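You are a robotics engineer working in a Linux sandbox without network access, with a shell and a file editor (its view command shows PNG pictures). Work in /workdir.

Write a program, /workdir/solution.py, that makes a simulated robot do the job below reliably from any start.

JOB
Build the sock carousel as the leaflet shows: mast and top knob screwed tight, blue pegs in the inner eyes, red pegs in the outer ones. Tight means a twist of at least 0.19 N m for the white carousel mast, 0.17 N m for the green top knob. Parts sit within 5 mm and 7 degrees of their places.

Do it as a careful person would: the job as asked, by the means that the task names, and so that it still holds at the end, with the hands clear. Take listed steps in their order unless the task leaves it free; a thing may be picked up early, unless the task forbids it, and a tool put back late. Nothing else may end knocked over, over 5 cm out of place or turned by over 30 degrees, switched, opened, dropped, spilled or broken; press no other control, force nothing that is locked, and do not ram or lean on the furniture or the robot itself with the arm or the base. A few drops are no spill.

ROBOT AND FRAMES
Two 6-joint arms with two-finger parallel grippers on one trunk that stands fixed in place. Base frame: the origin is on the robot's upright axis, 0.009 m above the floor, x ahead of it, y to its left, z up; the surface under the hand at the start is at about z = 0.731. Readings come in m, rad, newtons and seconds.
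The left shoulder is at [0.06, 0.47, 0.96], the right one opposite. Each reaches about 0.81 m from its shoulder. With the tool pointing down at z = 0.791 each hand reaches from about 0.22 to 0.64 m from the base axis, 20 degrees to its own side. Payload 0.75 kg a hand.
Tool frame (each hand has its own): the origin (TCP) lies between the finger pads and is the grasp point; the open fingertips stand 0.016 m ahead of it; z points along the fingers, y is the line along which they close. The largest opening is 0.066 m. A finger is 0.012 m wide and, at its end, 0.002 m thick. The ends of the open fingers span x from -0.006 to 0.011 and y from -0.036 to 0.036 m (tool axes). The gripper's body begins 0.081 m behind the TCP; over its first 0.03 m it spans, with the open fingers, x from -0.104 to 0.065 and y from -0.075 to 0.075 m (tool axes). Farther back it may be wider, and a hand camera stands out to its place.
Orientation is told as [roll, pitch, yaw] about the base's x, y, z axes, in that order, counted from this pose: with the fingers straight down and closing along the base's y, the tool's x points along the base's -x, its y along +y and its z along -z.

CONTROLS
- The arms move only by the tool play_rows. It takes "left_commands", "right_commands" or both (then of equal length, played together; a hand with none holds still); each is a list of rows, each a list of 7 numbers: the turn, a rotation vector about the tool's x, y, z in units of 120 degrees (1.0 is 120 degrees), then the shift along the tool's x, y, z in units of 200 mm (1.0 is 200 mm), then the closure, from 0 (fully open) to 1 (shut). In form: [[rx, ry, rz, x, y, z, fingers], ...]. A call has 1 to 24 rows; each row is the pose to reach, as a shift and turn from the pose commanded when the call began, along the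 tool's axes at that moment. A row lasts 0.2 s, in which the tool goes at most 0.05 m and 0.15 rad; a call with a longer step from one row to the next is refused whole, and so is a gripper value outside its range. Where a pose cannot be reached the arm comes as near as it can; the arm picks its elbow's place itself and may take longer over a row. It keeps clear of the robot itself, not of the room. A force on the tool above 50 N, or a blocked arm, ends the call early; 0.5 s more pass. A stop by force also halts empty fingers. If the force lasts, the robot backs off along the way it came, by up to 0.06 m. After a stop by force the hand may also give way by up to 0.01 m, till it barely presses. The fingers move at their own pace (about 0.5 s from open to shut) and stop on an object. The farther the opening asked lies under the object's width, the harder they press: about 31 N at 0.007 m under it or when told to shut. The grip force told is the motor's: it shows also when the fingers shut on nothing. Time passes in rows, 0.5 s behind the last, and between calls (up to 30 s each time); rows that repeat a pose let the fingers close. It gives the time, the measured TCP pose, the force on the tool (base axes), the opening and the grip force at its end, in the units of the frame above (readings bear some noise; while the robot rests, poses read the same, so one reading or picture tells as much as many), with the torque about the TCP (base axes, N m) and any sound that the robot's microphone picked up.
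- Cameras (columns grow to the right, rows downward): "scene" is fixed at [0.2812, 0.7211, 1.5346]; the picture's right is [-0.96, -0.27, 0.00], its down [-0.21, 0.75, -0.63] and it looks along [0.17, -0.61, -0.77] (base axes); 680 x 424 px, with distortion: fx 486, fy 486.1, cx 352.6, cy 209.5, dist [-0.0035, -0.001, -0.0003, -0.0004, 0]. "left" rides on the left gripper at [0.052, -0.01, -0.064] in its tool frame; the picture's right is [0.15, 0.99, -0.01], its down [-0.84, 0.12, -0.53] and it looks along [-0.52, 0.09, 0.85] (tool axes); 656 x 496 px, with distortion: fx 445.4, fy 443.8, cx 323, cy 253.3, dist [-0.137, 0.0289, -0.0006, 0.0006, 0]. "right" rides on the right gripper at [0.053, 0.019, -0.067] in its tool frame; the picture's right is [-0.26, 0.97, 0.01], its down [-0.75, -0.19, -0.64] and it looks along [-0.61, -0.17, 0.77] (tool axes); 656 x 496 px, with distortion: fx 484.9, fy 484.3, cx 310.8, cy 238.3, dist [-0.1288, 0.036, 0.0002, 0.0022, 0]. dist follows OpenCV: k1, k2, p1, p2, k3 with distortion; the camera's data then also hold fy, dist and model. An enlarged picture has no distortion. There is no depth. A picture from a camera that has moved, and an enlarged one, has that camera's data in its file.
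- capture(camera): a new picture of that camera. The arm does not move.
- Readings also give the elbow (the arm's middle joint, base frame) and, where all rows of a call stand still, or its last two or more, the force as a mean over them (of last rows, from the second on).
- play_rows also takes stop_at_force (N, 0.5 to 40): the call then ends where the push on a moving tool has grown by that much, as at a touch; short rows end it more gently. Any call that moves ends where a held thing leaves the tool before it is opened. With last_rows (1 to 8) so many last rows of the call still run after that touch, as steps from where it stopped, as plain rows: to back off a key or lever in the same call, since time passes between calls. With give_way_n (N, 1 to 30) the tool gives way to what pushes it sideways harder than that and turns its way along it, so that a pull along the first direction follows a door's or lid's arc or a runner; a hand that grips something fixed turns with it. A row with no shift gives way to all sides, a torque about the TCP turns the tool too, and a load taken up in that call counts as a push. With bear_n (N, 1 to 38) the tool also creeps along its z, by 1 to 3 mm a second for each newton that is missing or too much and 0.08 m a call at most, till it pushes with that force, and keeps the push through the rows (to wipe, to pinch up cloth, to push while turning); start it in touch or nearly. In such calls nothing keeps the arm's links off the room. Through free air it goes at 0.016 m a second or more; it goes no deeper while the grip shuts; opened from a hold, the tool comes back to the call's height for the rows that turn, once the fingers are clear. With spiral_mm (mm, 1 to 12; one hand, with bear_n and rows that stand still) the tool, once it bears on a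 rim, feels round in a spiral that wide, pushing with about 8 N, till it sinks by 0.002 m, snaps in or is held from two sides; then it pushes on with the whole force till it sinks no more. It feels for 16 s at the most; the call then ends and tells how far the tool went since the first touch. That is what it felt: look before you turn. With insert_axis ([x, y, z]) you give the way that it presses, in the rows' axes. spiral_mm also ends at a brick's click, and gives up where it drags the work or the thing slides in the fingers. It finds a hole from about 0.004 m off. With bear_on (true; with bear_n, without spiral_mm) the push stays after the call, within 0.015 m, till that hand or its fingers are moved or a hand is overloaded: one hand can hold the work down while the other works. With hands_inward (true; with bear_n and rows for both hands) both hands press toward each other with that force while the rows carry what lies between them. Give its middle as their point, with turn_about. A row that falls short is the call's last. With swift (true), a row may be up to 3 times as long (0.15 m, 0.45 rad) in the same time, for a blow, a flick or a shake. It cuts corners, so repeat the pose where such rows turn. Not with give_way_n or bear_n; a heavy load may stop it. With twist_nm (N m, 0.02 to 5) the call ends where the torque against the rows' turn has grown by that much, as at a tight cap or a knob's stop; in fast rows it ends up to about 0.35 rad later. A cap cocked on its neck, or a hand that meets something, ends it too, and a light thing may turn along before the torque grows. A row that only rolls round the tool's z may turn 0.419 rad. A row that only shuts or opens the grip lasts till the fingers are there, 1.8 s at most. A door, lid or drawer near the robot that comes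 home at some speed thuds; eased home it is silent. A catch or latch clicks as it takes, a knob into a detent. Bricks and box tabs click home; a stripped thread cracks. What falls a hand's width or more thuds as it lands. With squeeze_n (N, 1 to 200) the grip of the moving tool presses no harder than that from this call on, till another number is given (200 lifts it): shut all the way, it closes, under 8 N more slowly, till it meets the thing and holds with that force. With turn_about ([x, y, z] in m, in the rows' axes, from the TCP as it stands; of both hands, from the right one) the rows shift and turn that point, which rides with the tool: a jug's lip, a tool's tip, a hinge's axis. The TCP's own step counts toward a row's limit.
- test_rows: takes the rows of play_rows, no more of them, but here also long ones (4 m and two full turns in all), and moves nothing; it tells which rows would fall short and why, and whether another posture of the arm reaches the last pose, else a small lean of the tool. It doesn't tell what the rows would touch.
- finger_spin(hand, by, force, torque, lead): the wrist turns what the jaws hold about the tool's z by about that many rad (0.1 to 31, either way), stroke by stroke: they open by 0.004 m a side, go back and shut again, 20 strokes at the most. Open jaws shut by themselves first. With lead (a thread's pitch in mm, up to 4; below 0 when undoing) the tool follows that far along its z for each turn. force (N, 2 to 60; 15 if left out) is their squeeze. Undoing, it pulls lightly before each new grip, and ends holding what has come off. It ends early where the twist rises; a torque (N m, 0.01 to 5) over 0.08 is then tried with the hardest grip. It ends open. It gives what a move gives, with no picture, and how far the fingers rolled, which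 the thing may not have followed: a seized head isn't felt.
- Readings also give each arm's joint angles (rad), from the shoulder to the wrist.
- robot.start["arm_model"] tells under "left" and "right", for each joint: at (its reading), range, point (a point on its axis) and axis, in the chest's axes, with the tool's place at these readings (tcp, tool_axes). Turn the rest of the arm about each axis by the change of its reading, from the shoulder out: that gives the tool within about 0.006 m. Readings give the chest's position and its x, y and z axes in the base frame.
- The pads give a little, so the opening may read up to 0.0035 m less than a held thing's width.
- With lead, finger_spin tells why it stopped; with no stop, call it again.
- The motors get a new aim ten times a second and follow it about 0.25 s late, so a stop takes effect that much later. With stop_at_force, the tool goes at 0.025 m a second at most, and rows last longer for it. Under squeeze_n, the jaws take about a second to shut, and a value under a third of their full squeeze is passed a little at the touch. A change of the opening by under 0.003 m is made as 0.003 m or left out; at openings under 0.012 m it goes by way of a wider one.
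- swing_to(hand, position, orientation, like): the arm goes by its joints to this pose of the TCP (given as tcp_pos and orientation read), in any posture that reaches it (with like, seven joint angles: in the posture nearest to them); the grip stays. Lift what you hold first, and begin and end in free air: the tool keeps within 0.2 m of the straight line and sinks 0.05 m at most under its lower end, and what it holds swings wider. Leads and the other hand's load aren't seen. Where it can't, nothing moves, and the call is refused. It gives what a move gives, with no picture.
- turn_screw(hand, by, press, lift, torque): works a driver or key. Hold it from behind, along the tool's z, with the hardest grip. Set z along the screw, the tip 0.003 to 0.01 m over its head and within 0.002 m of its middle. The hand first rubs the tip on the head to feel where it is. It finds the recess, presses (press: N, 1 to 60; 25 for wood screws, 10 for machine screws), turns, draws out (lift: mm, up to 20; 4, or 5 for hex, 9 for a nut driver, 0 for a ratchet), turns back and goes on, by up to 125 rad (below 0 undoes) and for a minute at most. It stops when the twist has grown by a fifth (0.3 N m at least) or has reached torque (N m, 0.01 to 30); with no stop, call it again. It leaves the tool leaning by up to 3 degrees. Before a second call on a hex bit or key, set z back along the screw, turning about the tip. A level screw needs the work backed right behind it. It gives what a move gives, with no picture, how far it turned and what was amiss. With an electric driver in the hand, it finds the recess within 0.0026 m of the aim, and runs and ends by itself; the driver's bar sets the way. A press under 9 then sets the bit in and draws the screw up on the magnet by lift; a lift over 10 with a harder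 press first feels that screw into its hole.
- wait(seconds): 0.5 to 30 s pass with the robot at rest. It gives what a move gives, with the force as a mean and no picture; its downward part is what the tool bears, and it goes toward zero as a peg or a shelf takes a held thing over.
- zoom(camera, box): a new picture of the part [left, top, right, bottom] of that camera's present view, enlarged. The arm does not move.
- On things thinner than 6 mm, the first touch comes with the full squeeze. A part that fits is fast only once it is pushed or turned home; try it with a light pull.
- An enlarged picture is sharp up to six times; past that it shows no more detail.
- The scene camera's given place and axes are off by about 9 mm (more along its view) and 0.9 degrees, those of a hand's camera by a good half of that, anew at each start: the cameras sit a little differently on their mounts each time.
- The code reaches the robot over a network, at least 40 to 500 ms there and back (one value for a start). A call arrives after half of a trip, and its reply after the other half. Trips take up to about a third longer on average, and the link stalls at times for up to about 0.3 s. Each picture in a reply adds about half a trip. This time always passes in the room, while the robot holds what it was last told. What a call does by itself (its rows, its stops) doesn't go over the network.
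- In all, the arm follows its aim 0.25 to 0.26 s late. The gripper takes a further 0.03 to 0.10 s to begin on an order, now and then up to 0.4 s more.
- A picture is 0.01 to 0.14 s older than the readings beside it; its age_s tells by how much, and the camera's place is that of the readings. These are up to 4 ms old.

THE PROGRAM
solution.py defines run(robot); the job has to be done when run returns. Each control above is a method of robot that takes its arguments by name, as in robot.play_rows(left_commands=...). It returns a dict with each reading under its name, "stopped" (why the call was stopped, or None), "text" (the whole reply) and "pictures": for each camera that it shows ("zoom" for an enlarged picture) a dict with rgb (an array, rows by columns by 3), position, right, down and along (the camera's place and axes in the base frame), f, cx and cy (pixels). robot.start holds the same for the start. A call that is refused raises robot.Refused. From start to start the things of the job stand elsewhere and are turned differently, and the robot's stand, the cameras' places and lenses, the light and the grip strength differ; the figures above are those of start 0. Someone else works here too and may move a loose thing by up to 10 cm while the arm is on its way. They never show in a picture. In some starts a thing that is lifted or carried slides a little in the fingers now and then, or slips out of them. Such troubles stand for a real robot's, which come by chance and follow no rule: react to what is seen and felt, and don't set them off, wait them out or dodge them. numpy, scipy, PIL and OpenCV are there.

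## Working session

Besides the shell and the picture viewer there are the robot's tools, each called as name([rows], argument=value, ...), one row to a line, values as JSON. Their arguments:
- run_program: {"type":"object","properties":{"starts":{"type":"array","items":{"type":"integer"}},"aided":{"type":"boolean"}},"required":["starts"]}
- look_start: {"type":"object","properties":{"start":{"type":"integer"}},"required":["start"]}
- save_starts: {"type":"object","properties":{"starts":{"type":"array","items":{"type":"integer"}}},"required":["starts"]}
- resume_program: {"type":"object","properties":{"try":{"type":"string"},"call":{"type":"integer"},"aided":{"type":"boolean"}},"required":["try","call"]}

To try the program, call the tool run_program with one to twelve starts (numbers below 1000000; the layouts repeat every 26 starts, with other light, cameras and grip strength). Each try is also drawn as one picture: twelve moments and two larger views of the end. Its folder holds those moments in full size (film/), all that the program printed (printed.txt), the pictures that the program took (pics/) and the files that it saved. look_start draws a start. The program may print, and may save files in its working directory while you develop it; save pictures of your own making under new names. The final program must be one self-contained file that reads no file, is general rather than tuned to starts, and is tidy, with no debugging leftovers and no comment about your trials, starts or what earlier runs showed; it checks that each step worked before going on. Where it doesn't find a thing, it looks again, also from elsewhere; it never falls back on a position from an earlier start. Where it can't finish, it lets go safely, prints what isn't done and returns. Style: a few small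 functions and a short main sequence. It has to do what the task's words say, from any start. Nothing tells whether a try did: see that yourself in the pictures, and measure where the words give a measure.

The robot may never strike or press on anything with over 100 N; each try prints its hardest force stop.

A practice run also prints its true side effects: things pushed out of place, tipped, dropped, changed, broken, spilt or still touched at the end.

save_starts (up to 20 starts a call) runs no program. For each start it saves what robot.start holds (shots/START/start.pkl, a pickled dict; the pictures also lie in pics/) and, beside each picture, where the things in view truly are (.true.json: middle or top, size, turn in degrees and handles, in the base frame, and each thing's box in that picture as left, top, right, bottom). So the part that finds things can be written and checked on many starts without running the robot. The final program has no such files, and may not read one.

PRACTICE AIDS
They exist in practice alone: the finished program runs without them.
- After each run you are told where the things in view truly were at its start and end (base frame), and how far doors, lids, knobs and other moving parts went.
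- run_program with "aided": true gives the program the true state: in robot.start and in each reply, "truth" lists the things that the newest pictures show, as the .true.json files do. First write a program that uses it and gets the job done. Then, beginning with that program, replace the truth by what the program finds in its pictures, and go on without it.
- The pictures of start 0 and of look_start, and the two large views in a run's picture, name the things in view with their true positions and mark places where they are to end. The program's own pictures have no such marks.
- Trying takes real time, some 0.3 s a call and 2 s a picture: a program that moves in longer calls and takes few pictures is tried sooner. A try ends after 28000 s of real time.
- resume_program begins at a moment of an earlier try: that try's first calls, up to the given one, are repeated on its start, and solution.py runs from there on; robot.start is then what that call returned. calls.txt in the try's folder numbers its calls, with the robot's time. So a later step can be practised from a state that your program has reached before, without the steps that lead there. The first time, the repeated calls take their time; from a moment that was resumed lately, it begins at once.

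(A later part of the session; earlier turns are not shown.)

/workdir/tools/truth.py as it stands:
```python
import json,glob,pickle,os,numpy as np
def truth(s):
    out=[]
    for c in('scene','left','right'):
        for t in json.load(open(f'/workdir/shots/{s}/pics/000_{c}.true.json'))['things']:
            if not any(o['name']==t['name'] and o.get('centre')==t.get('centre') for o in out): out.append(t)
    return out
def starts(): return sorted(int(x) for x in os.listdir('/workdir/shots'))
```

```bash
cd /workdir; grep -v -e '^left' -e '^chest' runs/004_start3/printed.txt | head -48 | cut -c1-420; ls runs/004_start3/pics; grep dict_keys runs/004_start3/printed.txt | cut -c 400-700
```

```text
/workdir/runs/004_start3 solution.py
t: 1.6
right_tcp_pos: [0.3982, -0.2005, 0.9066]
right_orientation: [-0.002, 0.031, 0.597]
right_force: [12.3, 11.0, -1.9]
right_ft_torque: [-0.21, 0.08, 0.04]
right_finger_gap: 0.0659
right_grip_force: 0.0
right_joint angles: [0.672, 0.36, 0.0, 1.599, 0.0, 1.215, 0.075]
right_elbow: [0.1861, -0.3699, 1.2198]
t: 2.5
right_tcp_pos: [0.3981, -0.2005, 0.9065]
right_orientation: [-0.002, 0.031, 0.597]
right_force: [12.5, 11.3, -1.3]
right_mean force: [12.71, 10.63, -1.64]
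right_ft_torque: [-0.29, 0.15, 0.05]
right_finger_gap: 0.0659
right_grip_force: 0.0
right_joint angles: [0.672, 0.36, 0.0, 1.6, 0.0, 1.215, 0.075]
right_elbow: [0.1861, -0.3699, 1.2198]
right joints allow a turn about the tool's z of: [2.967, -3.142]
[0. 0. 0.] err [ -1.9  -0.5 -13.5] [-1.1   1.4  -0.17] [12.5, 11.3, -1.3] 2.5 0.47
[2. 0. 0.] err [ -3.3  -1.5 -13.4] [-1.1   1.4  -0.17] [5.3, 5.7, -2.7] 3.4 0.47
[2. 0. 0.] err [ -4.5  -2.4 -13.5] [-1.1   1.4  -0.17] [-0.4, -0.9, -4.8] 4.3 0.49
[2. 0. 0.] err [ -4.1  -2.2 -11.3] [-0.93  1.17 -0.17] [-6.0, -4.8, -3.6] 5.1 0.49
[2. 0. 0.] err [-4.5 -2.3 -9.5] [-0.84  1.02 -0.17] [-7.7, -4.9, -3.3] 6.0 0.77
[2. 0. 0.] err [-3.5 -1.9 -6.8] [-0.52  0.76 -0.17] [-10.0, -7.7, -1.9] 6.9 0.49
[2. 0. 0.] err [-3.9 -1.8 -6.3] [-0.52  0.76 -0.17] [-10.2, -7.5, -0.9] 7.8 0.54
[-2.  0.  0.] err [-1.9 -1.8 -6.3] [-0.52  0.76 -0.17] [-2.0, -1.7, 1.4] 8.6 0.51
[-2.  0.  0.] err [ 0.3 -1.7 -6.3] [-0.52  0.76 -0.17] [5.2, 4.6, 3.4] 9.5 0.53
[-2.  0.  0.] err [ 0.4 -2.  -8.3] [-0.61  0.9  -0.06] [7.6, 5.1, 1.6] 10.4 0.51
[-2.  0.  0.] err [-0.2 -1.4 -9.8] [-0.87  1.07 -0.11] [8.7, 6.7, 0.3] 11.3 0.78
[-2.  0.  0.] err [ -0.6  -1.8 -12.1] [-1.1   1.4  -0.11] [12.3, 8.3, -1.4] 12.1 0.51
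[-2.  0.  0.] err [ -1.1  -2.3 -13.7] [-1.16  1.5  -0.11] [13.3, 9.4, -0.9] 13.0 0.51
[0. 2. 0.] err [ -2.6  -2.7 -13.6] [-1.16  1.5   0.  ] [2.4, 2.8, -4.2] 13.9 0.46
[0. 2. 0.] err [ -3.6  -3.3 -13.6] [-1.23  1.59  0.  ] [-2.1, -2.7, -6.3] 14.8 0.48
[0. 2. 0.] err [ -4.5  -3.4 -12.7] [-1.16  1.5   0.06] [-2.9, -3.3, -4.7] 15.6 0.53
[0. 2. 0.] err [ -4.   -4.  -11.4] [-1.07  1.35  0.06] [-4.6, -4.7, -4.1] 16.5 0.77
[0. 2. 0.] err [-3.5 -4.1 -9.5] [-0.87  1.07  0.06] [-7.0, -5.9, -2.6] 17.4 0.55
[0. 2. 0.] err [-3.5 -3.7 -8. ] [-0.77  0.93  0.  ] [-8.7, -8.0, -1.1] 18.2 0.57
[ 0. -2.  0.] err [-3.6 -1.8 -8. ] [-0.77  0.93 -0.06] [-6.8, -6.4, -1.5] 19.1 0.56
[ 0. -2.  0.] err [-3.1 -0.4 -7.9] [-0.77  0.93 -0.06] [0.6, -0.1, -0.2] 20.0 0.55
[ 0. -2.  0.] err [-2.4  0.2 -8.3] [-0.84  1.02 -0.11] [7.8, 6.9, 1.5] 20.9 0.50
[ 0. -2.  0.] err [-2.2  0.4 -9.3] [-0.87  1.07 -0.11] [9.1, 8.4, 0.9] 21.7 0.77
[ 0. -2.  0.] err [ -2.6  -0.4 -11.9] [-1.06  1.35 -0.06] [10.8, 9.1, -0.6] 22.6 0.49
[ 0. -2.  0.] err [ -2.4  -0.4 -13.4] [-1.16  1.5  -0.17] [12.2, 11.1, -0.8] 23.5 0.50
[0. 0. 2.] err [ -2.4  -0.4 -14.9] [-1.1   1.4  -0.17] [9.7, 7.6, -3.7] 24.4 0.50
[0. 0. 2.] err [ -3.5  -1.1 -15.4] [-1.24  1.72 -0.17] [6.0, 4.8, -4.6] 25.2 0.51
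000_left.json
000_left.png
000_right.json
000_right.png
000_scene.json
000_scene.png
047_right.json
047_right.png
ition', 'chest axes', 'pictures']) 0.9722201824188232
oint angles', 'right_elbow', "right joints allow a turn about the tool's z of", 'chest position', 'chest axes', 'pictures']) dict_keys([])
```

```bash
cd /workdir; mkdir -p dev; cat > dev/kin.py <<'EOF'
import numpy as np
from scipy.spatial.transform import Rotation as Ro
np.set_printoptions(precision=2,suppress=True,linewidth=200)
R0=np.diag([-1,1,-1.])
SH={'left':np.array([.06,.47,.96]),'right':np.array([.06,-.47,.96])}
SG={'left':np.array([-1,1,1,-1,1,-1.]),'right':np.ones(6)}
UP=np.array([.05955,0,.3]); FORE=.3; HAND=.1998
def rot(v): return Ro.from_rotvec(v).as_matrix()
def rv(R): return Ro.from_matrix(R).as_rotvec()
def Rz(a): return rot([0,0,a])
def Ry(a): return rot([0,a,0])
def Rx(a): return rot([a,0,0])
def T(R,p):
    M=np.eye(4); M[:3,:3]=R; M[:3,3]=p; return M
inv=np.linalg.inv
def fk(h,q):
    A=Rz(q[0])@Ry(q[1]); p=SH[h]+A@UP
    A=A@Ry(q[2]); p=p+A[:,2]*FORE
    A=A@Rz(q[3])@Ry(q[4])@Rz(q[5])
    return T(A,p+A[:,2]*HAND)
def ik(h,M):
    w=M[:3,3]-HAND*M[:3,2]-SH[h]
    q0=np.arctan2(w[1],w[0]); r=np.hypot(w[0],w[1]); d=np.linalg.norm(w); L=np.linalg.norm(UP)
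    if d>L+FORE: return None
    a=np.arctan2(r,w[2])-np.arccos((L*L+d*d-FORE**2)/(2*L*d))
    b=np.arctan2(r-L*np.sin(a),w[2]-L*np.cos(a))
    q1=a-np.arctan2(UP[0],UP[2])
    W=(Rz(q0)@Ry(b)).T@M[:3,:3]
    return np.array([q0,q1,b-q1,np.arctan2(W[1,2],W[0,2]),np.arccos(W[2,2]),np.arctan2(W[2,1],-W[2,0])])
def pose(r,h): return T(Ro.from_euler('xyz',r[h+'_orientation']).as_matrix()@R0,r[h+'_tcp_pos'])
def joints(r,h): return np.delete(r[h+'_joint angles'],2)*SG[h]
def rpy(M): return list(Ro.from_matrix(M[:3,:3]@R0).as_euler('xyz'))
def campose(P): 
    R=np.array([P['right'],P['down'],P['along']]).T; u,_,v=np.linalg.svd(R)
    return T(u@v,P['position'])
class Arm:
    def __init__(s,robot,h): s.robot=robot; s.h=h; s.cmd=pose(robot.start,h); s.g=0; s.r=robot.start
    def swing(s,M):
        s.r=s.robot.swing_to(hand=s.h,position=list(M[:3,3]),orientation=rpy(M)); s.cmd=M; return s.r
    def go(s,M,n=None,**kw):
        D=inv(s.cmd)@M; v=rv(D[:3,:3]); d=D[:3,3]
        n=max(n or 1,int(np.ceil(max(np.linalg.norm(v)/.14,np.linalg.norm(d)/.04))))
        rows=[[*(v*k/n/np.radians(120)),*(d*k/n/.2),s.g] for k in range(1,n+1)]
        s.r=s.robot.play_rows(**{s.h+'_commands':rows},**kw); s.cmd=M; return s.r
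EOF
cat > solution.py <<'EOF'
import sys,pickle; sys.path.insert(0,'/workdir/dev')
from kin import *
def run(robot):
    rng=np.random.default_rng(1); log=[]
    A={h:Arm(robot,h) for h in SH}
    for h in A: A[h].swing(T(R0,[.3,SH[h][1]*1.1,1.08]))
    def rec(a,pic,tag):
        P=robot.capture(camera=a.h)['pictures'][a.h] if pic else None
        log.append(dict(h=a.h,cmd=a.cmd.copy(),r={k:v for k,v in a.r.items() if k!='pictures'},P=P,tag=tag))
    for h,a in A.items():
        sg=np.sign(SH[h][1]); n=0
        while n<22:
            p=np.array([rng.uniform(.28,.5),sg*rng.uniform(0,.4),rng.uniform(.9,1.05)])
            az=np.arctan2(p[1]-SH[h][1],p[0]-.06)
            M=T(Rz(az)@Ry(-rng.uniform(-.2,.5))@Rx(rng.uniform(-.25,.25))@R0@Rz(rng.uniform(-1,1)),p)
            q=ik(h,M)
            if q is None or q[2]<.6 or not .4<q[4]<2.1 or (p[0]>.42 and abs(p[1])<.25): continue
            c=M@[.05,0,-.066,1]; d=M@[-.57,0,.82,0]; x=c+d*(c[2]-.74)/-d[2]
            if not(.35<x[0]<.65 and abs(x[1])<.3): continue
            a.go(M); rec(a,True,'big'); n+=1
        a.go(T(Rz(-sg*.7)@R0,[.38,sg*.2,.9])); q=ik(h,a.cmd); rec(a,True,'base')
        for j in range(6):
            for d in [1,1,1,1,-1,-1,-1,-1,-1,-1,1,1]:
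                q[j]+=d*.012; a.go(fk(h,q)); rec(a,h=='right','j%d'%j)
        a.go(T(R0,[.3,SH[h][1]*1.1,1.08]))
    pickle.dump(log,open('log.pkl','wb'))
EOF
```

```text
(no output)
```

run_program(starts=[3,6,4], aided=true)

```text
start 3: the program ran to its end; ended at 258 s after 312 calls; force stops 0; side effects: none; picture: runs/005_start3/film.png
truly, at the start (base frame, m): weighted carousel foot middle [0.467, -0.017, 0.755], turned -155.0 degrees; black thrust collar middle [0.548, 0.278, 0.74], turned 6.0 degrees; green square hub middle [0.507, 0.38, 0.75], turned 39.0 degrees; white carousel arm middle [0.311, 0.289, 0.753], turned 87.0 degrees; blue swivel peg middle [0.504, -0.172, 0.776], turned 97.0 degrees; red swivel peg middle [0.437, -0.29, 0.776], turned 67.0 degrees; white carousel arm middle [0.361, 0.241, 0.746], turned -83.0 degrees; blue swivel peg middle [0.425, -0.242, 0.776], turned -77.0 degrees; red swivel peg middle [0.516, -0.221, 0.776], turned 151.0 degrees; white carousel arm middle [0.401, 0.314, 0.753], turned -81.0 degrees; blue swivel peg middle [0.414, -0.194, 0.776], turned 153.0 degrees; red swivel peg middle [0.527, -0.269, 0.776], turned 102.0 degrees; white carousel arm middle [0.45, 0.329, 0.75], turned 112.0 degrees; blue swivel peg middle [0.448, -0.338, 0.776], turned -59.0 degrees; red swivel peg middle [0.539, -0.317, 0.776], turned -77.0 degrees; white carousel mast middle [0.496, -0.394, 0.748], turned -70.0 degrees
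truly, at the end (base frame, m): weighted carousel foot middle [0.467, -0.017, 0.755], turned -155.0 degrees; black thrust collar middle [0.548, 0.278, 0.74], turned 6.0 degrees; green square hub middle [0.507, 0.38, 0.75], turned 39.0 degrees; white carousel arm middle [0.311, 0.289, 0.753], turned 87.0 degrees; red swivel peg middle [0.437, -0.29, 0.776], turned 67.0 degrees; white carousel arm middle [0.361, 0.241, 0.746], turned -83.0 degrees; blue swivel peg middle [0.425, -0.242, 0.776], turned -77.0 degrees; white carousel arm middle [0.401, 0.314, 0.753], turned -81.0 degrees; white carousel arm middle [0.45, 0.329, 0.75], turned 112.0 degrees; blue swivel peg middle [0.448, -0.338, 0.776], turned -59.0 degrees; white carousel mast middle [0.496, -0.394, 0.748], turned -70.0 degrees; green top knob middle [0.612, -0.156, 0.747], turned -34.0 degrees; carousel arm tray middle [0.422, 0.315, 0.746], turned -81.0 degrees

start 6: the program ran to its end; ended at 278 s after 312 calls; force stops 0; side effects: none; picture: runs/005_start6/film.png
truly, at the start (base frame, m): weighted carousel foot middle [0.476, 0.031, 0.76], turned 57.0 degrees; black thrust collar middle [0.617, 0.25, 0.746], turned 179.0 degrees; green square hub middle [0.622, 0.334, 0.755], turned -173.0 degrees; white carousel arm middle [0.416, 0.352, 0.758], turned -106.0 degrees; blue swivel peg middle [0.349, -0.106, 0.779], turned -82.0 degrees; red swivel peg middle [0.337, -0.15, 0.779], turned 113.0 degrees; white carousel arm middle [0.461, 0.339, 0.758], turned -106.0 degrees; blue swivel peg middle [0.287, -0.251, 0.776], turned -165.0 degrees; red swivel peg middle [0.42, -0.172, 0.779], turned 146.0 degrees; white carousel arm middle [0.513, 0.331, 0.756], turned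 71.0 degrees; blue swivel peg middle [0.432, -0.128, 0.779], turned -44.0 degrees; red swivel peg middle [0.408, -0.217, 0.779], turned 130.0 degrees; white carousel arm middle [0.55, 0.313, 0.756], turned 74.0 degrees; blue swivel peg middle [0.421, -0.25, 0.776], turned 145.0 degrees; red swivel peg middle [0.325, -0.194, 0.779], turned 5.0 degrees; white carousel mast middle [0.4, -0.332, 0.753], turned -20.0 degrees
truly, at the end (base frame, m): weighted carousel foot middle [0.476, 0.031, 0.76], turned 57.0 degrees; black thrust collar middle [0.617, 0.25, 0.746], turned 179.0 degrees; green square hub middle [0.622, 0.334, 0.755], turned -173.0 degrees; white carousel arm middle [0.416, 0.352, 0.758], turned -106.0 degrees; blue swivel peg middle [0.349, -0.106, 0.779], turned -82.0 degrees; red swivel peg middle [0.337, -0.15, 0.779], turned 113.0 degrees; white carousel arm middle [0.461, 0.339, 0.758], turned -106.0 degrees; blue swivel peg middle [0.287, -0.251, 0.776], turned -165.0 degrees; red swivel peg middle [0.42, -0.172, 0.779], turned 146.0 degrees; white carousel arm middle [0.513, 0.331, 0.756], turned 71.0 degrees; blue swivel peg middle [0.432, -0.128, 0.779], turned -44.0 degrees; red swivel peg middle [0.408, -0.217, 0.779], turned 130.0 degrees; white carousel arm middle [0.55, 0.313, 0.756], turned 74.0 degrees; blue swivel peg middle [0.421, -0.25, 0.776], turned 145.0 degrees; red swivel peg middle [0.325, -0.194, 0.779], turned 5.0 degrees; white carousel mast middle [0.4, -0.332, 0.753], turned -20.0 degrees

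start 4: the program ran to its end; ended at 296 s after 312 calls; force stops 0; side effects: none; picture: runs/005_start4/film.png
truly, at the start (base frame, m): weighted carousel foot middle [0.444, 0.089, 0.761], turned 27.0 degrees; black thrust collar middle [0.559, 0.273, 0.748], turned -22.0 degrees; green square hub middle [0.556, 0.348, 0.757], turned 45.0 degrees; white carousel arm middle [0.344, 0.378, 0.76], turned -101.0 degrees; blue swivel peg middle [0.314, -0.106, 0.781], turned -90.0 degrees; red swivel peg middle [0.399, -0.106, 0.781], turned 121.0 degrees; white carousel arm middle [0.383, 0.364, 0.758], turned 75.0 degrees; blue swivel peg middle [0.398, -0.242, 0.781], turned -167.0 degrees; red swivel peg middle [0.314, -0.197, 0.781], turned 144.0 degrees; white carousel arm middle [0.443, 0.359, 0.758], turned 85.0 degrees; blue swivel peg middle [0.399, -0.152, 0.781], turned -27.0 degrees; red swivel peg middle [0.399, -0.197, 0.781], turned 100.0 degrees; white carousel arm middle [0.484, 0.34, 0.76], turned 72.0 degrees; blue swivel peg middle [0.314, -0.242, 0.781], turned -90.0 degrees; red swivel peg middle [0.314, -0.151, 0.781], turned -67.0 degrees; white carousel mast middle [0.543, -0.357, 0.755], turned -20.0 degrees
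truly, at the end (base frame, m): weighted carousel foot middle [0.444, 0.089, 0.761], turned 27.0 degrees; black thrust collar middle [0.559, 0.273, 0.748], turned -22.0 degrees; green square hub middle [0.556, 0.348, 0.757], turned 45.0 degrees; white carousel arm middle [0.344, 0.378, 0.76], turned -101.0 degrees; blue swivel peg middle [0.314, -0.106, 0.781], turned -90.0 degrees; red swivel peg middle [0.399, -0.106, 0.781], turned 121.0 degrees; blue swivel peg middle [0.398, -0.242, 0.781], turned -167.0 degrees; red swivel peg middle [0.314, -0.197, 0.781], turned 144.0 degrees; white carousel arm middle [0.443, 0.359, 0.758], turned 85.0 degrees; blue swivel peg middle [0.399, -0.152, 0.781], turned -27.0 degrees; red swivel peg middle [0.399, -0.197, 0.781], turned 100.0 degrees; white carousel arm middle [0.484, 0.34, 0.76], turned 72.0 degrees; blue swivel peg middle [0.314, -0.242, 0.781], turned -90.0 degrees; red swivel peg middle [0.314, -0.151, 0.781], turned -67.0 degrees; white carousel mast middle [0.543, -0.357, 0.755], turned -20.0 degrees; green top knob middle [0.479, -0.12, 0.754], turned 53.0 degrees
```

```bash
df -h /workdir
```

```text
Filesystem      Size  Used Avail Use% Mounted on
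/dev/vda        252G  2.0G   80G   3% /
```

```bash
cd /workdir; python3 -c "import matplotlib; print(matplotlib.__version__)"; cat > /tmp/a.py <<'EOF'
import sys,pickle; sys.path.insert(0,'/workdir/dev')
from kin import *
np.set_printoptions(precision=1)
for s in (3,6,4):
  L=pickle.load(open(f'runs/005_start{s}/log.pkl','rb'))
  for h in SH:
    E=np.array([np.r_[(inv(fk(h,joints(l['r'],h)))@pose(l['r'],h))[:3,3],rv((inv(fk(h,joints(l['r'],h)))@pose(l['r'],h))[:3,:3])] for l in L if l['h']==h])*1000
    print(s,h,'fk',E.mean(0),E.std(0))
    if s==3 or h=='right':
      for j in range(6):
        print('  j',j,np.array([(joints(l['r'],h)-ik(h,l['cmd']))[j] for l in L if l['h']==h and l['tag']=='j%d'%j])*1000)
L=pickle.load(open(f'runs/005_start3/log.pkl','rb'))
h='right';pq=None
for l in [l for l in L if l['h']==h and l['tag']=='big'][:14]:
    q=ik(h,l['cmd'])
    if pq is not None: print(np.round(q,2).tolist(),np.sign(q-pq).astype(int),(joints(l['r'],h)-q)*1000)
    pq=q
EOF
python3 /tmp/a.py
```

```text
3 left fk [-0.1 -0.   0.1 -0.  -0.5 -0.8] [0.3 0.3 0.3 0.6 1.1 0.9]
  j 0 [-2.1 -2.1 -0.1 -1.1  3.9  1.9  2.9  4.9  2.9  1.9 -3.1 -1.1]
  j 1 [13.9  1.9  7.9  4.9 16.9 28.9 29.9 27.9 30.9 30.9 18.9  6.9]
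  j 2 [-3.1 -3.1 -3.1  0.9 12.9 10.9 19.9 15.9 18.9 13.9 -0.1 -0.1]
  j 3 [-2. -3. -6. -4.  2. -0.  4.  7.  3.  7. -7. -3.]
  j 4 [-0.4 -3.4 -6.4 -6.4  5.6  8.6  8.6  3.6  3.6  6.6 -5.4 -2.4]
  j 5 [-6.1 -9.1 -4.1 -2.1  2.9  4.9  2.9  7.9 -1.1  5.9 -6.1  0.9]
3 right fk [-0.  -0.2 -0.  -0.2 -0.6  1.2] [0.3 0.3 0.3 0.7 1.2 1. ]
  j 0 [-0.9 -1.9 -1.9 -1.9  3.1  3.1  3.1  1.1  2.1  2.1 -2.9 -2.9]
  j 1 [ 5.9  7.9  3.9  7.9 19.9 31.9 27.9 32.9 32.9 32.9 18.9  6.9]
  j 2 [-3.1  0.9 -1.1  0.9 12.9 12.9 10.9 18.9 16.9 16.9  4.9 -3.1]
  j 3 [-2.  0.  2.  1.  8.  2.  2.  9.  3.  3. -4. -2.]
  j 4 [-1.4 -5.4 -6.4 -8.4  0.6  1.6  3.6  4.6  6.6  8.6 -7.4 -7.4]
  j 5 [-9.9 -3.9 -3.9 -6.9  5.1  5.1 -0.9  8.1  1.1  9.1 -2.9 -3.9]
6 left fk [-0.1  0.1 -0.1  0.1 -0.8 -0.9] [0.3 0.2 0.3 0.7 1.  1. ]
6 right fk [-0.1  0.  -0.   0.  -0.8  0.8] [0.2 0.2 0.4 0.6 1.2 1.1]
  j 0 [-0.9 -1.9  0.1  0.1  5.1  1.1  6.1  4.1  4.1  4.1 -2.9 -0.9]
  j 1 [ 3.9  3.9  2.9  4.9 16.9 28.9 33.9 27.9 32.9 27.9 15.9  3.9]
  j 2 [-3.1 -1.1  2.9  2.9 14.9 14.9 10.9 11.9 16.9 14.9  2.9 -2.1]
  j 3 [-5.  0. -6. -3.  6.  2.  0.  0.  9.  5. -4. -2.]
  j 4 [-1.4 -1.4 -1.4 -4.4  7.6  8.6  3.6  6.6  6.6 -0.4 -2.4 -3.4]
  j 5 [-10.9  -5.9  -6.9  -1.9   0.1  12.1  -0.9   9.1   1.1   4.1   2.1  -0.9]
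4 left fk [-0.1  0.1 -0.1 -0.1 -0.7 -1. ] [0.3 0.3 0.3 0.8 1.1 1.1]
4 right fk [-0.1 -0.1 -0.1 -0.  -0.9  1.3] [0.2 0.3 0.3 0.7 1.1 1. ]
  j 0 [-2.9 -0.9  0.1  0.1  0.1  3.1  4.1  4.1  2.1  2.1 -0.9 -0.9]
  j 1 [ 3.9  7.9  3.9  2.9 14.9 26.9 33.9 31.9 30.9 30.9 18.9  6.9]
  j 2 [-0.1  0.9 -3.1 -4.1  9.9  7.9 10.9 17.9 13.9 16.9  4.9 -2.1]
  j 3 [-5. -7. -1. -6.  1.  2.  5.  7.  3.  8.  0. -7.]
  j 4 [-8.4  0.6 -1.4 -2.4  7.6  8.6  6.6  8.6  6.6  6.6 -3.4 -7.4]
  j 5 [-3.9 -1.9 -5.9  0.1  5.1  3.1  1.1  6.1  4.1  0.1 -0.9 -5.9]
[0.96, 0.25, 1.55, -0.01, 1.19, 0.09] [ 1  1 -1  1 -1 -1] [-0.6  3.  18.3 -3.8  6.6  4.3]
[0.53, -0.33, 2.38, 0.02, 0.64, -0.41] [-1 -1  1  1 -1 -1] [ 1.6 21.  -5.2 -7.4 10.4  4.6]
[0.89, -0.0, 1.92, -0.08, 0.99, 0.43] [ 1  1 -1 -1  1  1] [ 2.8  5.5 15.5 -4.9 -3.6 -3.8]
[0.99, 0.18, 1.62, -0.21, 1.27, 1.09] [ 1  1 -1 -1  1  1] [-2.3  3.6 21.7  5.7 -7.8 -6.3]
[0.89, 0.0, 1.94, -0.17, 0.99, -0.63] [-1 -1  1  1 -1 -1] [ 2.3 26.3  0.2 -5.3  2.5  4.5]
[0.9, 0.29, 1.46, -0.11, 1.49, -0.1] [ 1  1 -1  1  1  1] [ 3.5  0.5 23.  -0.4 -9.6 -6. ]
[0.32, -0.09, 1.92, 0.23, 1.16, -0.81] [-1 -1  1  1 -1 -1] [  6.   26.8  -2.7 -12.2   5.2  11.3]
[0.47, -0.35, 2.44, -0.18, 0.73, -0.06] [ 1 -1  1 -1 -1  1] [ -6.1  19.9  -2.4  14.8   2.6 -17.7]
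[1.1, 0.28, 1.58, -0.08, 1.1, 0.83] [ 1  1 -1  1  1  1] [  0.4  -0.8  17.7  -1.2   4.3 -12.2]
[0.61, -0.24, 2.05, 0.31, 0.93, -1.04] [-1 -1  1  1 -1 -1] [ 3.9 22.2 -2.1 -2.2 -1.5  2.4]
[0.8, 0.32, 1.32, 0.1, 1.48, 0.03] [ 1  1 -1 -1  1  1] [-2.3  3.7 18.5 -2.1 -2.3 -6.5]
[0.85, 0.07, 1.76, 0.06, 1.21, -0.05] [ 1 -1  1 -1 -1 -1] [ 0.6 32.2 -8.8  0.6  8.6  6.2]
[0.49, -0.04, 2.02, 0.16, 0.95, -0.9] [-1 -1  1  1 -1 -1] [ 1.8 24.9  0.1 -9.4  3.8 10.9]Traceback (most recent call last):
  File "<string>", line 1, in <module>
    import matplotlib; print(matplotlib.__version__)
    ^^^^^^^^^^^^^^^^^
ModuleNotFoundError: No module named 'matplotlib'
```

```bash
cd /workdir; cat > dev/sfm.py <<'EOF'
import cv2,itertools
from kin import *
import scipy.sparse as sp, scipy.sparse.linalg as spl
from scipy.sparse.csgraph import connected_components
def K(P): return np.array([[P['f'],0,P['cx']],[0,P.get('fy',P['f']),P['cy']],[0,0,1.]])
def norm(P,uv):
    return cv2.undistortPointsIter(np.asarray(uv,float).reshape(-1,1,2),K(P),np.array(P.get('dist',[0]*5),float),None,None,(3,30,1e-9)).reshape(-1,2)
def feats(P):
    g=cv2.cvtColor(P['rgb'],cv2.COLOR_RGB2GRAY); hsv=cv2.cvtColor(cv2.GaussianBlur(P['rgb'],(0,0),2),cv2.COLOR_RGB2HSV)
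    dark=((hsv[...,2]<110)&(hsv[...,1]<70)|(hsv[...,2]<40)).astype(np.uint8)
    dark=cv2.dilate(cv2.morphologyEx(dark,cv2.MORPH_OPEN,np.ones((15,15))),np.ones((21,21)))
    k,d=cv2.SIFT_create(1500,contrastThreshold=.02,enable_precise_upscale=True).detectAndCompute(g,1-dark)
    return norm(P,[x.pt for x in k]),np.sqrt(d/d.sum(1,keepdims=True))
def tracks(Ps,pairs):
    F=[feats(P) for P in Ps]; off=np.cumsum([0]+[len(f[0]) for f in F]); E=[]
    for i,j in pairs:
        S=F[i][1]@F[j][1].T; b=S.argmax(1); s=np.sqrt(np.maximum(2-2*np.sort(S,1)[:,-2:],0))
        a=np.nonzero((s[:,1]<.75*s[:,0])&(S.argmax(0)[b]==np.arange(len(b))))[0]; b=b[a]
        if len(a)<25: continue
        _,m=cv2.findEssentialMat(F[i][0][a],F[j][0][b],np.eye(3),cv2.RANSAC,.999,.002)
        if m is None or m.sum()<20: continue
        m=m.ravel()>0; E.append(np.c_[a[m]+off[i],b[m]+off[j]])
    E=np.vstack(E); n=off[-1]
    _,lab=connected_components(sp.coo_matrix((np.ones(len(E)),E.T),(n,n)),directed=False)
    cam=np.repeat(np.arange(len(F)),np.diff(off)); uv=np.vstack([f[0] for f in F])
    keep=np.bincount(lab)[lab]>=3
    return cam[keep],np.unique(lab[keep],return_inverse=True)[1],uv[keep]
def skew(v):
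    z=0*v[:,0]; return np.stack([z,-v[:,2],v[:,1],v[:,2],z,-v[:,0],-v[:,1],v[:,0],z],1).reshape(-1,3,3)
def ba(C0,cam,pt,uv,its=40):
    C=C0.copy(); n=pt.max()+1; m=len(C)
    d=np.einsum('nij,nj->ni',C[cam,:3,:3],np.c_[uv,np.ones(len(uv))]); x=C[cam,:3,3]+d*np.clip((.76-C[cam,2,3])/np.minimum(d[:,2],-.1),.1,.6)[:,None]
    X=np.stack([np.bincount(pt,x[:,k]) for k in range(3)],1)/np.bincount(pt)[:,None]
    for it in range(its):
        R=C[cam,:3,:3]; y=np.einsum('nji,nj->ni',R,X[pt]-C[cam,:3,3]); y[:,2]=np.maximum(y[:,2],.02)
        r=y[:,:2]/y[:,2:]-uv; e=np.linalg.norm(r,axis=1); c=max(.05*.75**it,.001)
        w=1/np.sqrt(1+(e/c)**2)/c
        Jp=np.zeros((len(y),2,3)); Jp[:,0,0]=Jp[:,1,1]=1/y[:,2]; Jp[:,:,2]=-y[:,:2]/y[:,2:]**2; Jp*=w[:,None,None]
        JX=Jp@R.transpose(0,2,1); J=np.concatenate([Jp@skew(y),-JX,JX],2)
        cols=np.c_[cam[:,None]*6+np.arange(6),6*m+pt[:,None]*3+np.arange(3)]
        A=sp.csr_matrix((J.ravel(),(np.repeat(np.arange(2*len(y)),9),np.repeat(cols,2,0).ravel())),(2*len(y),6*m+3*n))
        pr=np.r_[np.tile([1,1,1,1e4,1e4,1e4],m),np.full(3*n,100.)]
        g=A.T@(r*w[:,None]).ravel(); g[:6*m]+=(np.c_[np.zeros((m,3)),C[:,:3,3]-C0[:,:3,3]]*1e4).ravel()
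        H=(A.T@A+sp.diags(pr)).tocsr(); Hc=H[:6*m,:6*m].toarray(); B=H[:6*m,6*m:]
        V=np.zeros((n,3,3)); np.add.at(V,pt,JX.transpose(0,2,1)@JX); Vi=sp.bsr_matrix((inv(V+100*np.eye(3)),np.arange(n),np.arange(n+1)))
        BV=B@Vi; dc=-np.linalg.solve(Hc-(BV@B.T).toarray(),g[:6*m]-BV@g[6*m:]); dx=-Vi@(g[6*m:]+B.T@dc)
        dc=dc.reshape(-1,6); C[:,:3,:3]=C[:,:3,:3]@rot(dc[:,:3]); C[:,:3,3]+=dc[:,3:]; X+=dx.reshape(-1,3)
    return C,X,e
EOF
cat > /tmp/b.py <<'EOF'
import sys,pickle; sys.path.insert(0,'/workdir/dev')
from sfm import *
for s in (3,6,4):
    L=[l for l in pickle.load(open(f'runs/005_start{s}/log.pkl','rb')) if l['P']]
    Ps=[l['P'] for l in L]; big=[i for i,l in enumerate(L) if l['tag'] in('big','base')]
    pairs=list(itertools.combinations(big,2))+[(i,j) for i in range(big[-1]+1,len(L)) for j in (big[-1],i-1)]
    cam,pt,uv=tracks(Ps,pairs); C0=np.array([campose(P) for P in Ps])
    C,X,e=ba(C0,cam,pt,uv)
    cnt=np.bincount(cam[e<.002],minlength=len(C))
    print(s,len(X),np.median(e)*450,cnt[:50])
    pickle.dump((C,X,e,cam,pt,uv,cnt),open(f'runs/005_start{s}/ba.pkl','wb'))
EOF
time python3 /tmp/b.py
```

```text
3 2876 0.2913065813752422 [230  88  67 114 143 178 289  59 266 165  79 253 246 159 399  22 281 335  91  22 232 255  86 141 231 287 380 199 171 200 279 276 294 164 255 264 177 243 230  58 244 334 283 190 185 414 149 137 152
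 154]
6 2515 0.36432125629269846 [143 210  65 143 259 251 324 121 181 131  97 194 155 129 295  23 197 244 264  24 314 187  33  69 184 214 291 101 114  60 199 145 188 187 161 143 119 148  44  44 183 214 181 131  95 371  97  85  91
  99]
4 2311 0.3414171181353291 [ 61 160 139 208 198 205 217 151  96  62 107  64  94 136 232  21 119 172 168  40 275 136  83 117 177 292 308 167  69  43 264 165 157 163 150 147 142 140  31  58 167 185 234 167  96 312 101  98  82
  83]
real	1m23.524s
user	2m8.074s
sys	0m4.592s
```

```bash
cd /workdir; cat > /tmp/c.py <<'EOF'
import sys,pickle; sys.path.insert(0,'/workdir/dev'); sys.path.insert(0,'/workdir/tools')
from sfm import *
from truth import truth
from scipy.optimize import least_squares
np.set_printoptions(precision=1)
def load(s):
    L=[l for l in pickle.load(open(f'runs/005_start{s}/log.pkl','rb')) if l['P']]
    C,X,e,cam,pt,uv,cnt=pickle.load(open(f'runs/005_start{s}/ba.pkl','rb'))
    good=np.bincount(pt[e<.002],minlength=len(X))>=4; Y=X[good]
    rng=np.random.default_rng(0); best=None
    for k in range(3000):
        a,b,c=Y[rng.choice(len(Y),3)]; n=np.cross(b-a,c-a); n/=np.linalg.norm(n)+1e-12
        if abs(n[2])<.98 or abs(a[2]-.74)>.04: continue
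        m=abs((Y-a)@n)<.001
        if best is None or m.sum()>best.sum(): best=m
    c=Y[best].mean(0); n=np.linalg.svd(Y[best]-c)[2][2]; n*=np.sign(n[2])
    print(s,'plane',best.sum(),c*1000,n*1000,Y[best].std(0)*1000,truth(s)[0]['foot_top_z'])
    return L,C,cnt
if __name__=='__main__':
  for s in (3,6,4):
    L,C,cnt=load(s)
    for h in SH:
        D=[]
        for l,c,n in zip(L,C,cnt):
            if l['h']!=h or l['tag']!='big' or n<50: continue
            M=pose(l['r'],h); Xc=inv(M)@campose(l['P']); Mt=c@inv(Xc); d=inv(M)@Mt
            D.append(np.r_[np.degrees(rv(d[:3,:3])),d[:3,3]*1000,np.degrees(ik(h,Mt)-ik(h,M)),np.degrees(ik(h,M))])
        D=np.array(D); print(h,D.mean(0)[:12],D.std(0)[:12])
        if s==3 and h=='right': print(D[:14])
EOF
python3 /tmp/c.py
```

```text
3 plane 48 [604.   11.  801.4] [-135.    53.7  989.4] [143.4 168.9  20.8] [0.731, 0.779]
left [-0.5 -0.1 -0.8  0.1  2.4 -1.6 -0.3 -0.3  0.1  0.9 -0.2 -1.4] [0.5 0.7 0.4 1.7 2.3 2.6 0.3 0.7 0.9 0.3 0.6 0.3]
right [ 2.2  0.4  0.1 -1.7 -3.1  1.5  1.2  0.6 -0.5 -3.4  0.4  2.6] [0.7 1.8 0.7 1.6 2.7 1.7 0.5 0.5 0.8 0.2 0.4 0.7]
[[  2.8  -2.2   0.9  -2.1  -1.7   0.5   1.5   0.3   0.   -3.5   0.2   2.7  43.9   2.7  95.5  -6.   84.1  41.2]
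 [  3.    0.3   0.   -0.2  -4.7   3.2   0.8   0.6  -0.2  -3.3   0.3   2.   55.   14.1  89.7  -0.9  68.2   5.5]
 [  1.5   0.9  -1.2  -4.5  -1.5   1.5   1.6   1.1  -1.1  -3.8   0.4   3.3  30.4 -17.4 136.4   0.7  37.4 -23.4]
 [  2.7  -0.8  -0.5  -2.4  -3.3   2.7   0.9   0.6  -0.2  -3.6   0.1   2.4  51.1   0.1 110.7  -4.9  56.5  24.4]
 [  1.9  -2.9   0.1  -3.3  -2.3   2.1   1.1   0.3   0.4  -3.7  -0.1   2.5  56.3  10.5  93.9 -11.5  72.2  62.1]
 [  1.5   2.1  -0.5  -0.1  -6.5   0.4   0.6   1.1  -1.4  -3.    1.2   1.7  50.9   1.6 111.3  -9.9  56.6 -36.1]
 [  3.2   0.9   0.9  -0.1  -5.7   0.2   0.8   0.6  -0.6  -3.2   0.7   1.9  51.6  16.3  85.2  -6.2  84.7  -6. ]
 [  1.6   2.3   0.1  -2.2   1.    1.4   2.    0.5  -0.9  -3.3   0.4   3.5  18.6  -3.9 109.7  12.3  66.5 -45.9]
 [  2.1   0.2  -0.9  -4.8  -1.3  -1.7   1.8   0.5  -0.9  -3.7   0.8   3.5  26.6 -18.9 139.9  -9.6  42.1  -4.3]
 [  2.5  -1.9  -0.3  -2.6  -5.1   3.4   0.7   0.3   0.4  -3.6   0.    2.1  62.8  16.3  91.7  -4.8  63.6  47.2]
 [  0.4   2.5  -0.5  -2.2  -2.6   4.8   1.7   1.6  -1.7  -3.7   0.6   3.2  35.2 -12.3 117.4  17.6  53.  -59.6]
 [  3.2   0.6   1.    0.1  -3.2   2.5   1.    0.5  -0.3  -3.2   0.5   2.3  45.8  18.4  76.6   5.5  84.9   1.2]
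 [  3.    0.7   0.2  -0.5  -4.1   2.7   1.    0.7  -0.4  -3.3   0.3   2.4  48.7   5.8 100.3   3.2  69.8  -2.2]
 [  1.2   2.3  -0.4  -1.7  -1.    0.1   1.6   0.6  -1.1  -3.5   0.9   3.2  28.2  -0.7 115.5   8.6  54.8 -50.9]]
6 plane 49 [543.2  92.1 769.7] [ 28.9  13.8 999.5] [120.4 233.1   5.8] [0.738, 0.782]
left [ 1.   1.5 -6.4  4.1  1.8  3.2  1.3  0.4  0.1 -2.   1.2 -4.3] [1.  1.1 0.6 4.  3.1 2.5 0.3 0.5 1.  0.3 0.8 0.5]
right [-0.8  0.9 -2.5  2.9  3.1  3.1  0.   0.7 -0.2  0.6  1.  -2.8] [1.1 0.3 0.1 1.9 3.3 2.1 0.7 0.3 0.8 0.5 0.4 0.9]
4 plane 45 [ 549.4 -162.4  762.1] [-110.8  -24.9  993.5] [122.1 122.1  14.4] [0.74, 0.783]
left [ 1.1 -0.3  1.4 -0.8 -5.9 -0.2 -0.  -0.   0.  -1.4 -0.6  2. ] [0.6 0.5 0.3 1.8 2.6 1.  0.2 0.6 1.  0.4 0.5 0.3]
right [ 0.7  0.4  0.3  1.3 -0.  -1.4  0.4  0.  -0.3 -1.2  0.6  1.1] [0.2 0.7 0.3 2.6 1.4 0.8 0.3 0.5 0.6 0.2 0.3 0.2]
```

```bash
cd /workdir; cat > /tmp/d.py <<'EOF'
import sys,pickle; sys.path.insert(0,'/workdir/dev'); sys.path.insert(0,'/workdir/tools')
from sfm import *
from scipy.optimize import least_squares
np.set_printoptions(precision=2)
def frames(h,q):
    o=[];A=np.eye(3);p=SH[h].copy()
    for k,(ax,d) in enumerate(zip([2,1,1,2,1,2],[np.zeros(3),UP,[0,0,.2],[0,0,.1],[0,0,.105],[0,0,.095]])):
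        a=A[:,ax].copy(); A=A@rot(np.eye(3)[ax]*q[k]); o.append((p.copy(),a,A)); p=p+A@d
    return o
def grav(h,q):
    F=frames(h,q); ms=[(1,.8,[.02,0,.2]),(2,.8,[0,0,.1]),(3,.32,[0,0,.05]),(4,.41,[0,0,.05]),(5,.6,[-.015,0,.0])]
    t=np.zeros(6)
    for k,m,c in ms:
        x=F[k][0]+F[k][2]@c
        for j in range(k+1): t[j]+=F[j][1]@np.cross(x-F[j][0],[0,0,-9.81*m])
    return t
if __name__=='__main__':
 for s in (3,6,4):
    L=[l for l in pickle.load(open(f'runs/005_start{s}/log.pkl','rb')) if l['P']]
    C,X,e,cam,pt,uv,cnt=pickle.load(open(f'runs/005_start{s}/ba.pkl','rb'))
    D=[]
    for i,(l,c,n) in enumerate(zip(L,C,cnt)):
        h=l['h']; M=pose(l['r'],h); q=ik(h,M)
        if l['tag']=='big' and n>50 and i and L[i-1]['h']==h: D.append((h,q,inv(M)@campose(l['P']),c,grav(h,q),np.sign(q-ik(h,pose(L[i-1]['r'],h)))))
    def res(x):
        o=[]; G=T(rot(x[:3]),x[3:6])
        for h,q,Xc,c,g,sg in D:
            y=x[7:19] if h=='left' else x[19:31]
            M=fk(h,q+y[:6]+x[31:37]*g+x[37:43]*sg+x[43:49]*np.sign(g))@Xc@T(rot(y[6:9]),y[9:])
            c=c.copy(); c[:3,3]=(c[:3,3]-[.4,0,.9])*(1+x[6]); c=G@c; c[:3,3]+=[.4,0,.9]
            o.append(np.r_[rv(M[:3,:3]@c[:3,:3].T)/.002,(M-c)[:3,3]/.0006])
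        return np.r_[np.ravel(o),x/sig]
    sig=np.r_[[.02]*3,[.01]*3,.02,np.tile(np.r_[[.05]*6,[.006]*3,[.003]*3],2),[.02]*6,[.01]*6,1e-5,1e-5,1e-5,.01,.01,.01]
    r=least_squares(res,np.zeros(49),x_scale=sig,loss='soft_l1'); x=r.x
    print(s,'rms mrad,mm',r.fun[:-49].reshape(-1,6).std(0)*[2,2,2,.6,.6,.6],'G',x[:7]*1000)
    for y in (x[7:19],x[19:31]): print('  off deg',np.degrees(y[:6]),'cam',np.degrees(y[6:9]),y[9:]*1000)
    print('  sag',x[31:37]*1000,'back',x[37:43]*1000,'gsign',x[43:]*1000)
    h='right'; y=x[19:31]; G=T(rot(x[:3]),x[3:6])
    if s!=4:
     for j in range(6):
      o=[]
      for l,c in zip(L,C):
        if l['tag']=='j%d'%j:
            M=pose(l['r'],h); Xc=inv(M)@campose(l['P'])@T(rot(y[6:9]),y[9:])
            c=c.copy(); c[:3,3]=(c[:3,3]-[.4,0,.9])*(1+x[6]); c=G@c; c[:3,3]+=[.4,0,.9]
            o.append((ik(h,c@inv(Xc))-ik(h,M))[j])
      print('   j',j,np.round((np.array(o)-np.mean(o))*1000))
EOF
python3 /tmp/d.py
```

```text
3 rms mrad,mm [0.94 1.38 0.67 0.45 0.29 0.58] G [15.88  9.81 -2.14 -0.53  1.48 -8.93 21.91]
  off deg [-0.62  0.18  0.48  1.57  0.   -1.91] cam [ 0.66  0.03 -0.05] [ 6.08 -0.66 -2.43]
  off deg [ 0.82  0.09  1.05 -2.55 -0.08  2.04] cam [-0.19  0.26  0.33] [-2.78 -5.14  4.34]
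  sag [ 0.   -0.06 -1.71 -0.56 -0.94  5.84] back [ 0.06  0.64  0.76 -0.31  0.23  0.23] gsign [-0.    0.    0.   -0.31  0.09 -0.2 ]
   j 0 [-0.  0.  0.  1.  0.  0. -0. -0. -1. -0. -0.  0.]
   j 1 [ 0. -0. -0. -0.  0.  0. -0.  0. -0.  0. -0.  0.]
   j 2 [-1. -0.  1.  1.  1.  0.  0. -0.  0. -0. -1. -1.]
   j 3 [ 0. -0.  0. -1. -0. -0. -0.  0.  0.  0.  0.  0.]
   j 4 [-0. -0. -1.  0.  0.  0. -0. -0.  0.  1.  0.  0.]
   j 5 [-0.  0. -1. -0. -0. -0.  1. -0.  0.  0. -0. -0.]
6 rms mrad,mm [0.94 1.32 1.52 0.49 0.85 0.72] G [-12.12  -8.13   3.69  -6.71  -8.49  10.25   9.85]
  off deg [ 0.58 -0.17 -0.09 -2.42  1.08 -4.99] cam [0.02 0.27 0.19] [-3.64 -1.15 -6.1 ]
  off deg [-0.08 -0.28  0.22 -0.53  1.93 -2.62] cam [-0.42  0.34  0.21] [ -0.71   1.09 -12.58]
  sag [ 0.   -0.07  0.12 -4.48 -0.71  9.22] back [-0.06  0.25  0.02 -0.2   0.04  0.11] gsign [-0.   -0.    0.   -0.16  0.35 -0.29]
   j 0 [ 0. -0. -1.  0. -1.  0. -1.  0.  0.  1.  0. -0.]
   j 1 [-0.  0. -0. -1. -1. -1. -0.  1. -0.  0.  1.  1.]
   j 2 [-1. -0.  1.  3.  5.  1.  1. -2. -1. -2. -3. -1.]
   j 3 [-2. -0.  0.  1. -1. -0. -0. -0.  0.  1.  1. -1.]
   j 4 [ 1.  0. -0. -0. -1. -0.  0.  1. -0. -0.  0. -0.]
   j 5 [-1. -1.  1. -0. -1.  1. -1. -0. -1.  1.  3.  0.]
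4 rms mrad,mm [0.59 1.37 1.1  0.34 0.5  0.58] G [-0.47 -2.36  7.95 -0.85 -1.61  5.73 -6.48]
  off deg [ 0.15  0.12 -0.33 -0.94 -1.02  1.53] cam [ 0.5  -0.16 -0.03] [-6.75  1.09 -5.66]
  off deg [ 0.11  0.38 -0.4  -1.28 -0.12  0.44] cam [0.24 0.05 0.03] [ 0.84  3.3  -6.55]
  sag [-0.   -0.03  0.45 -0.97  0.97  1.01] back [ 0.01 -0.15 -0.03 -0.02 -0.04 -0.18] gsign [ 0.    0.   -0.    0.35  0.72  0.06]
```

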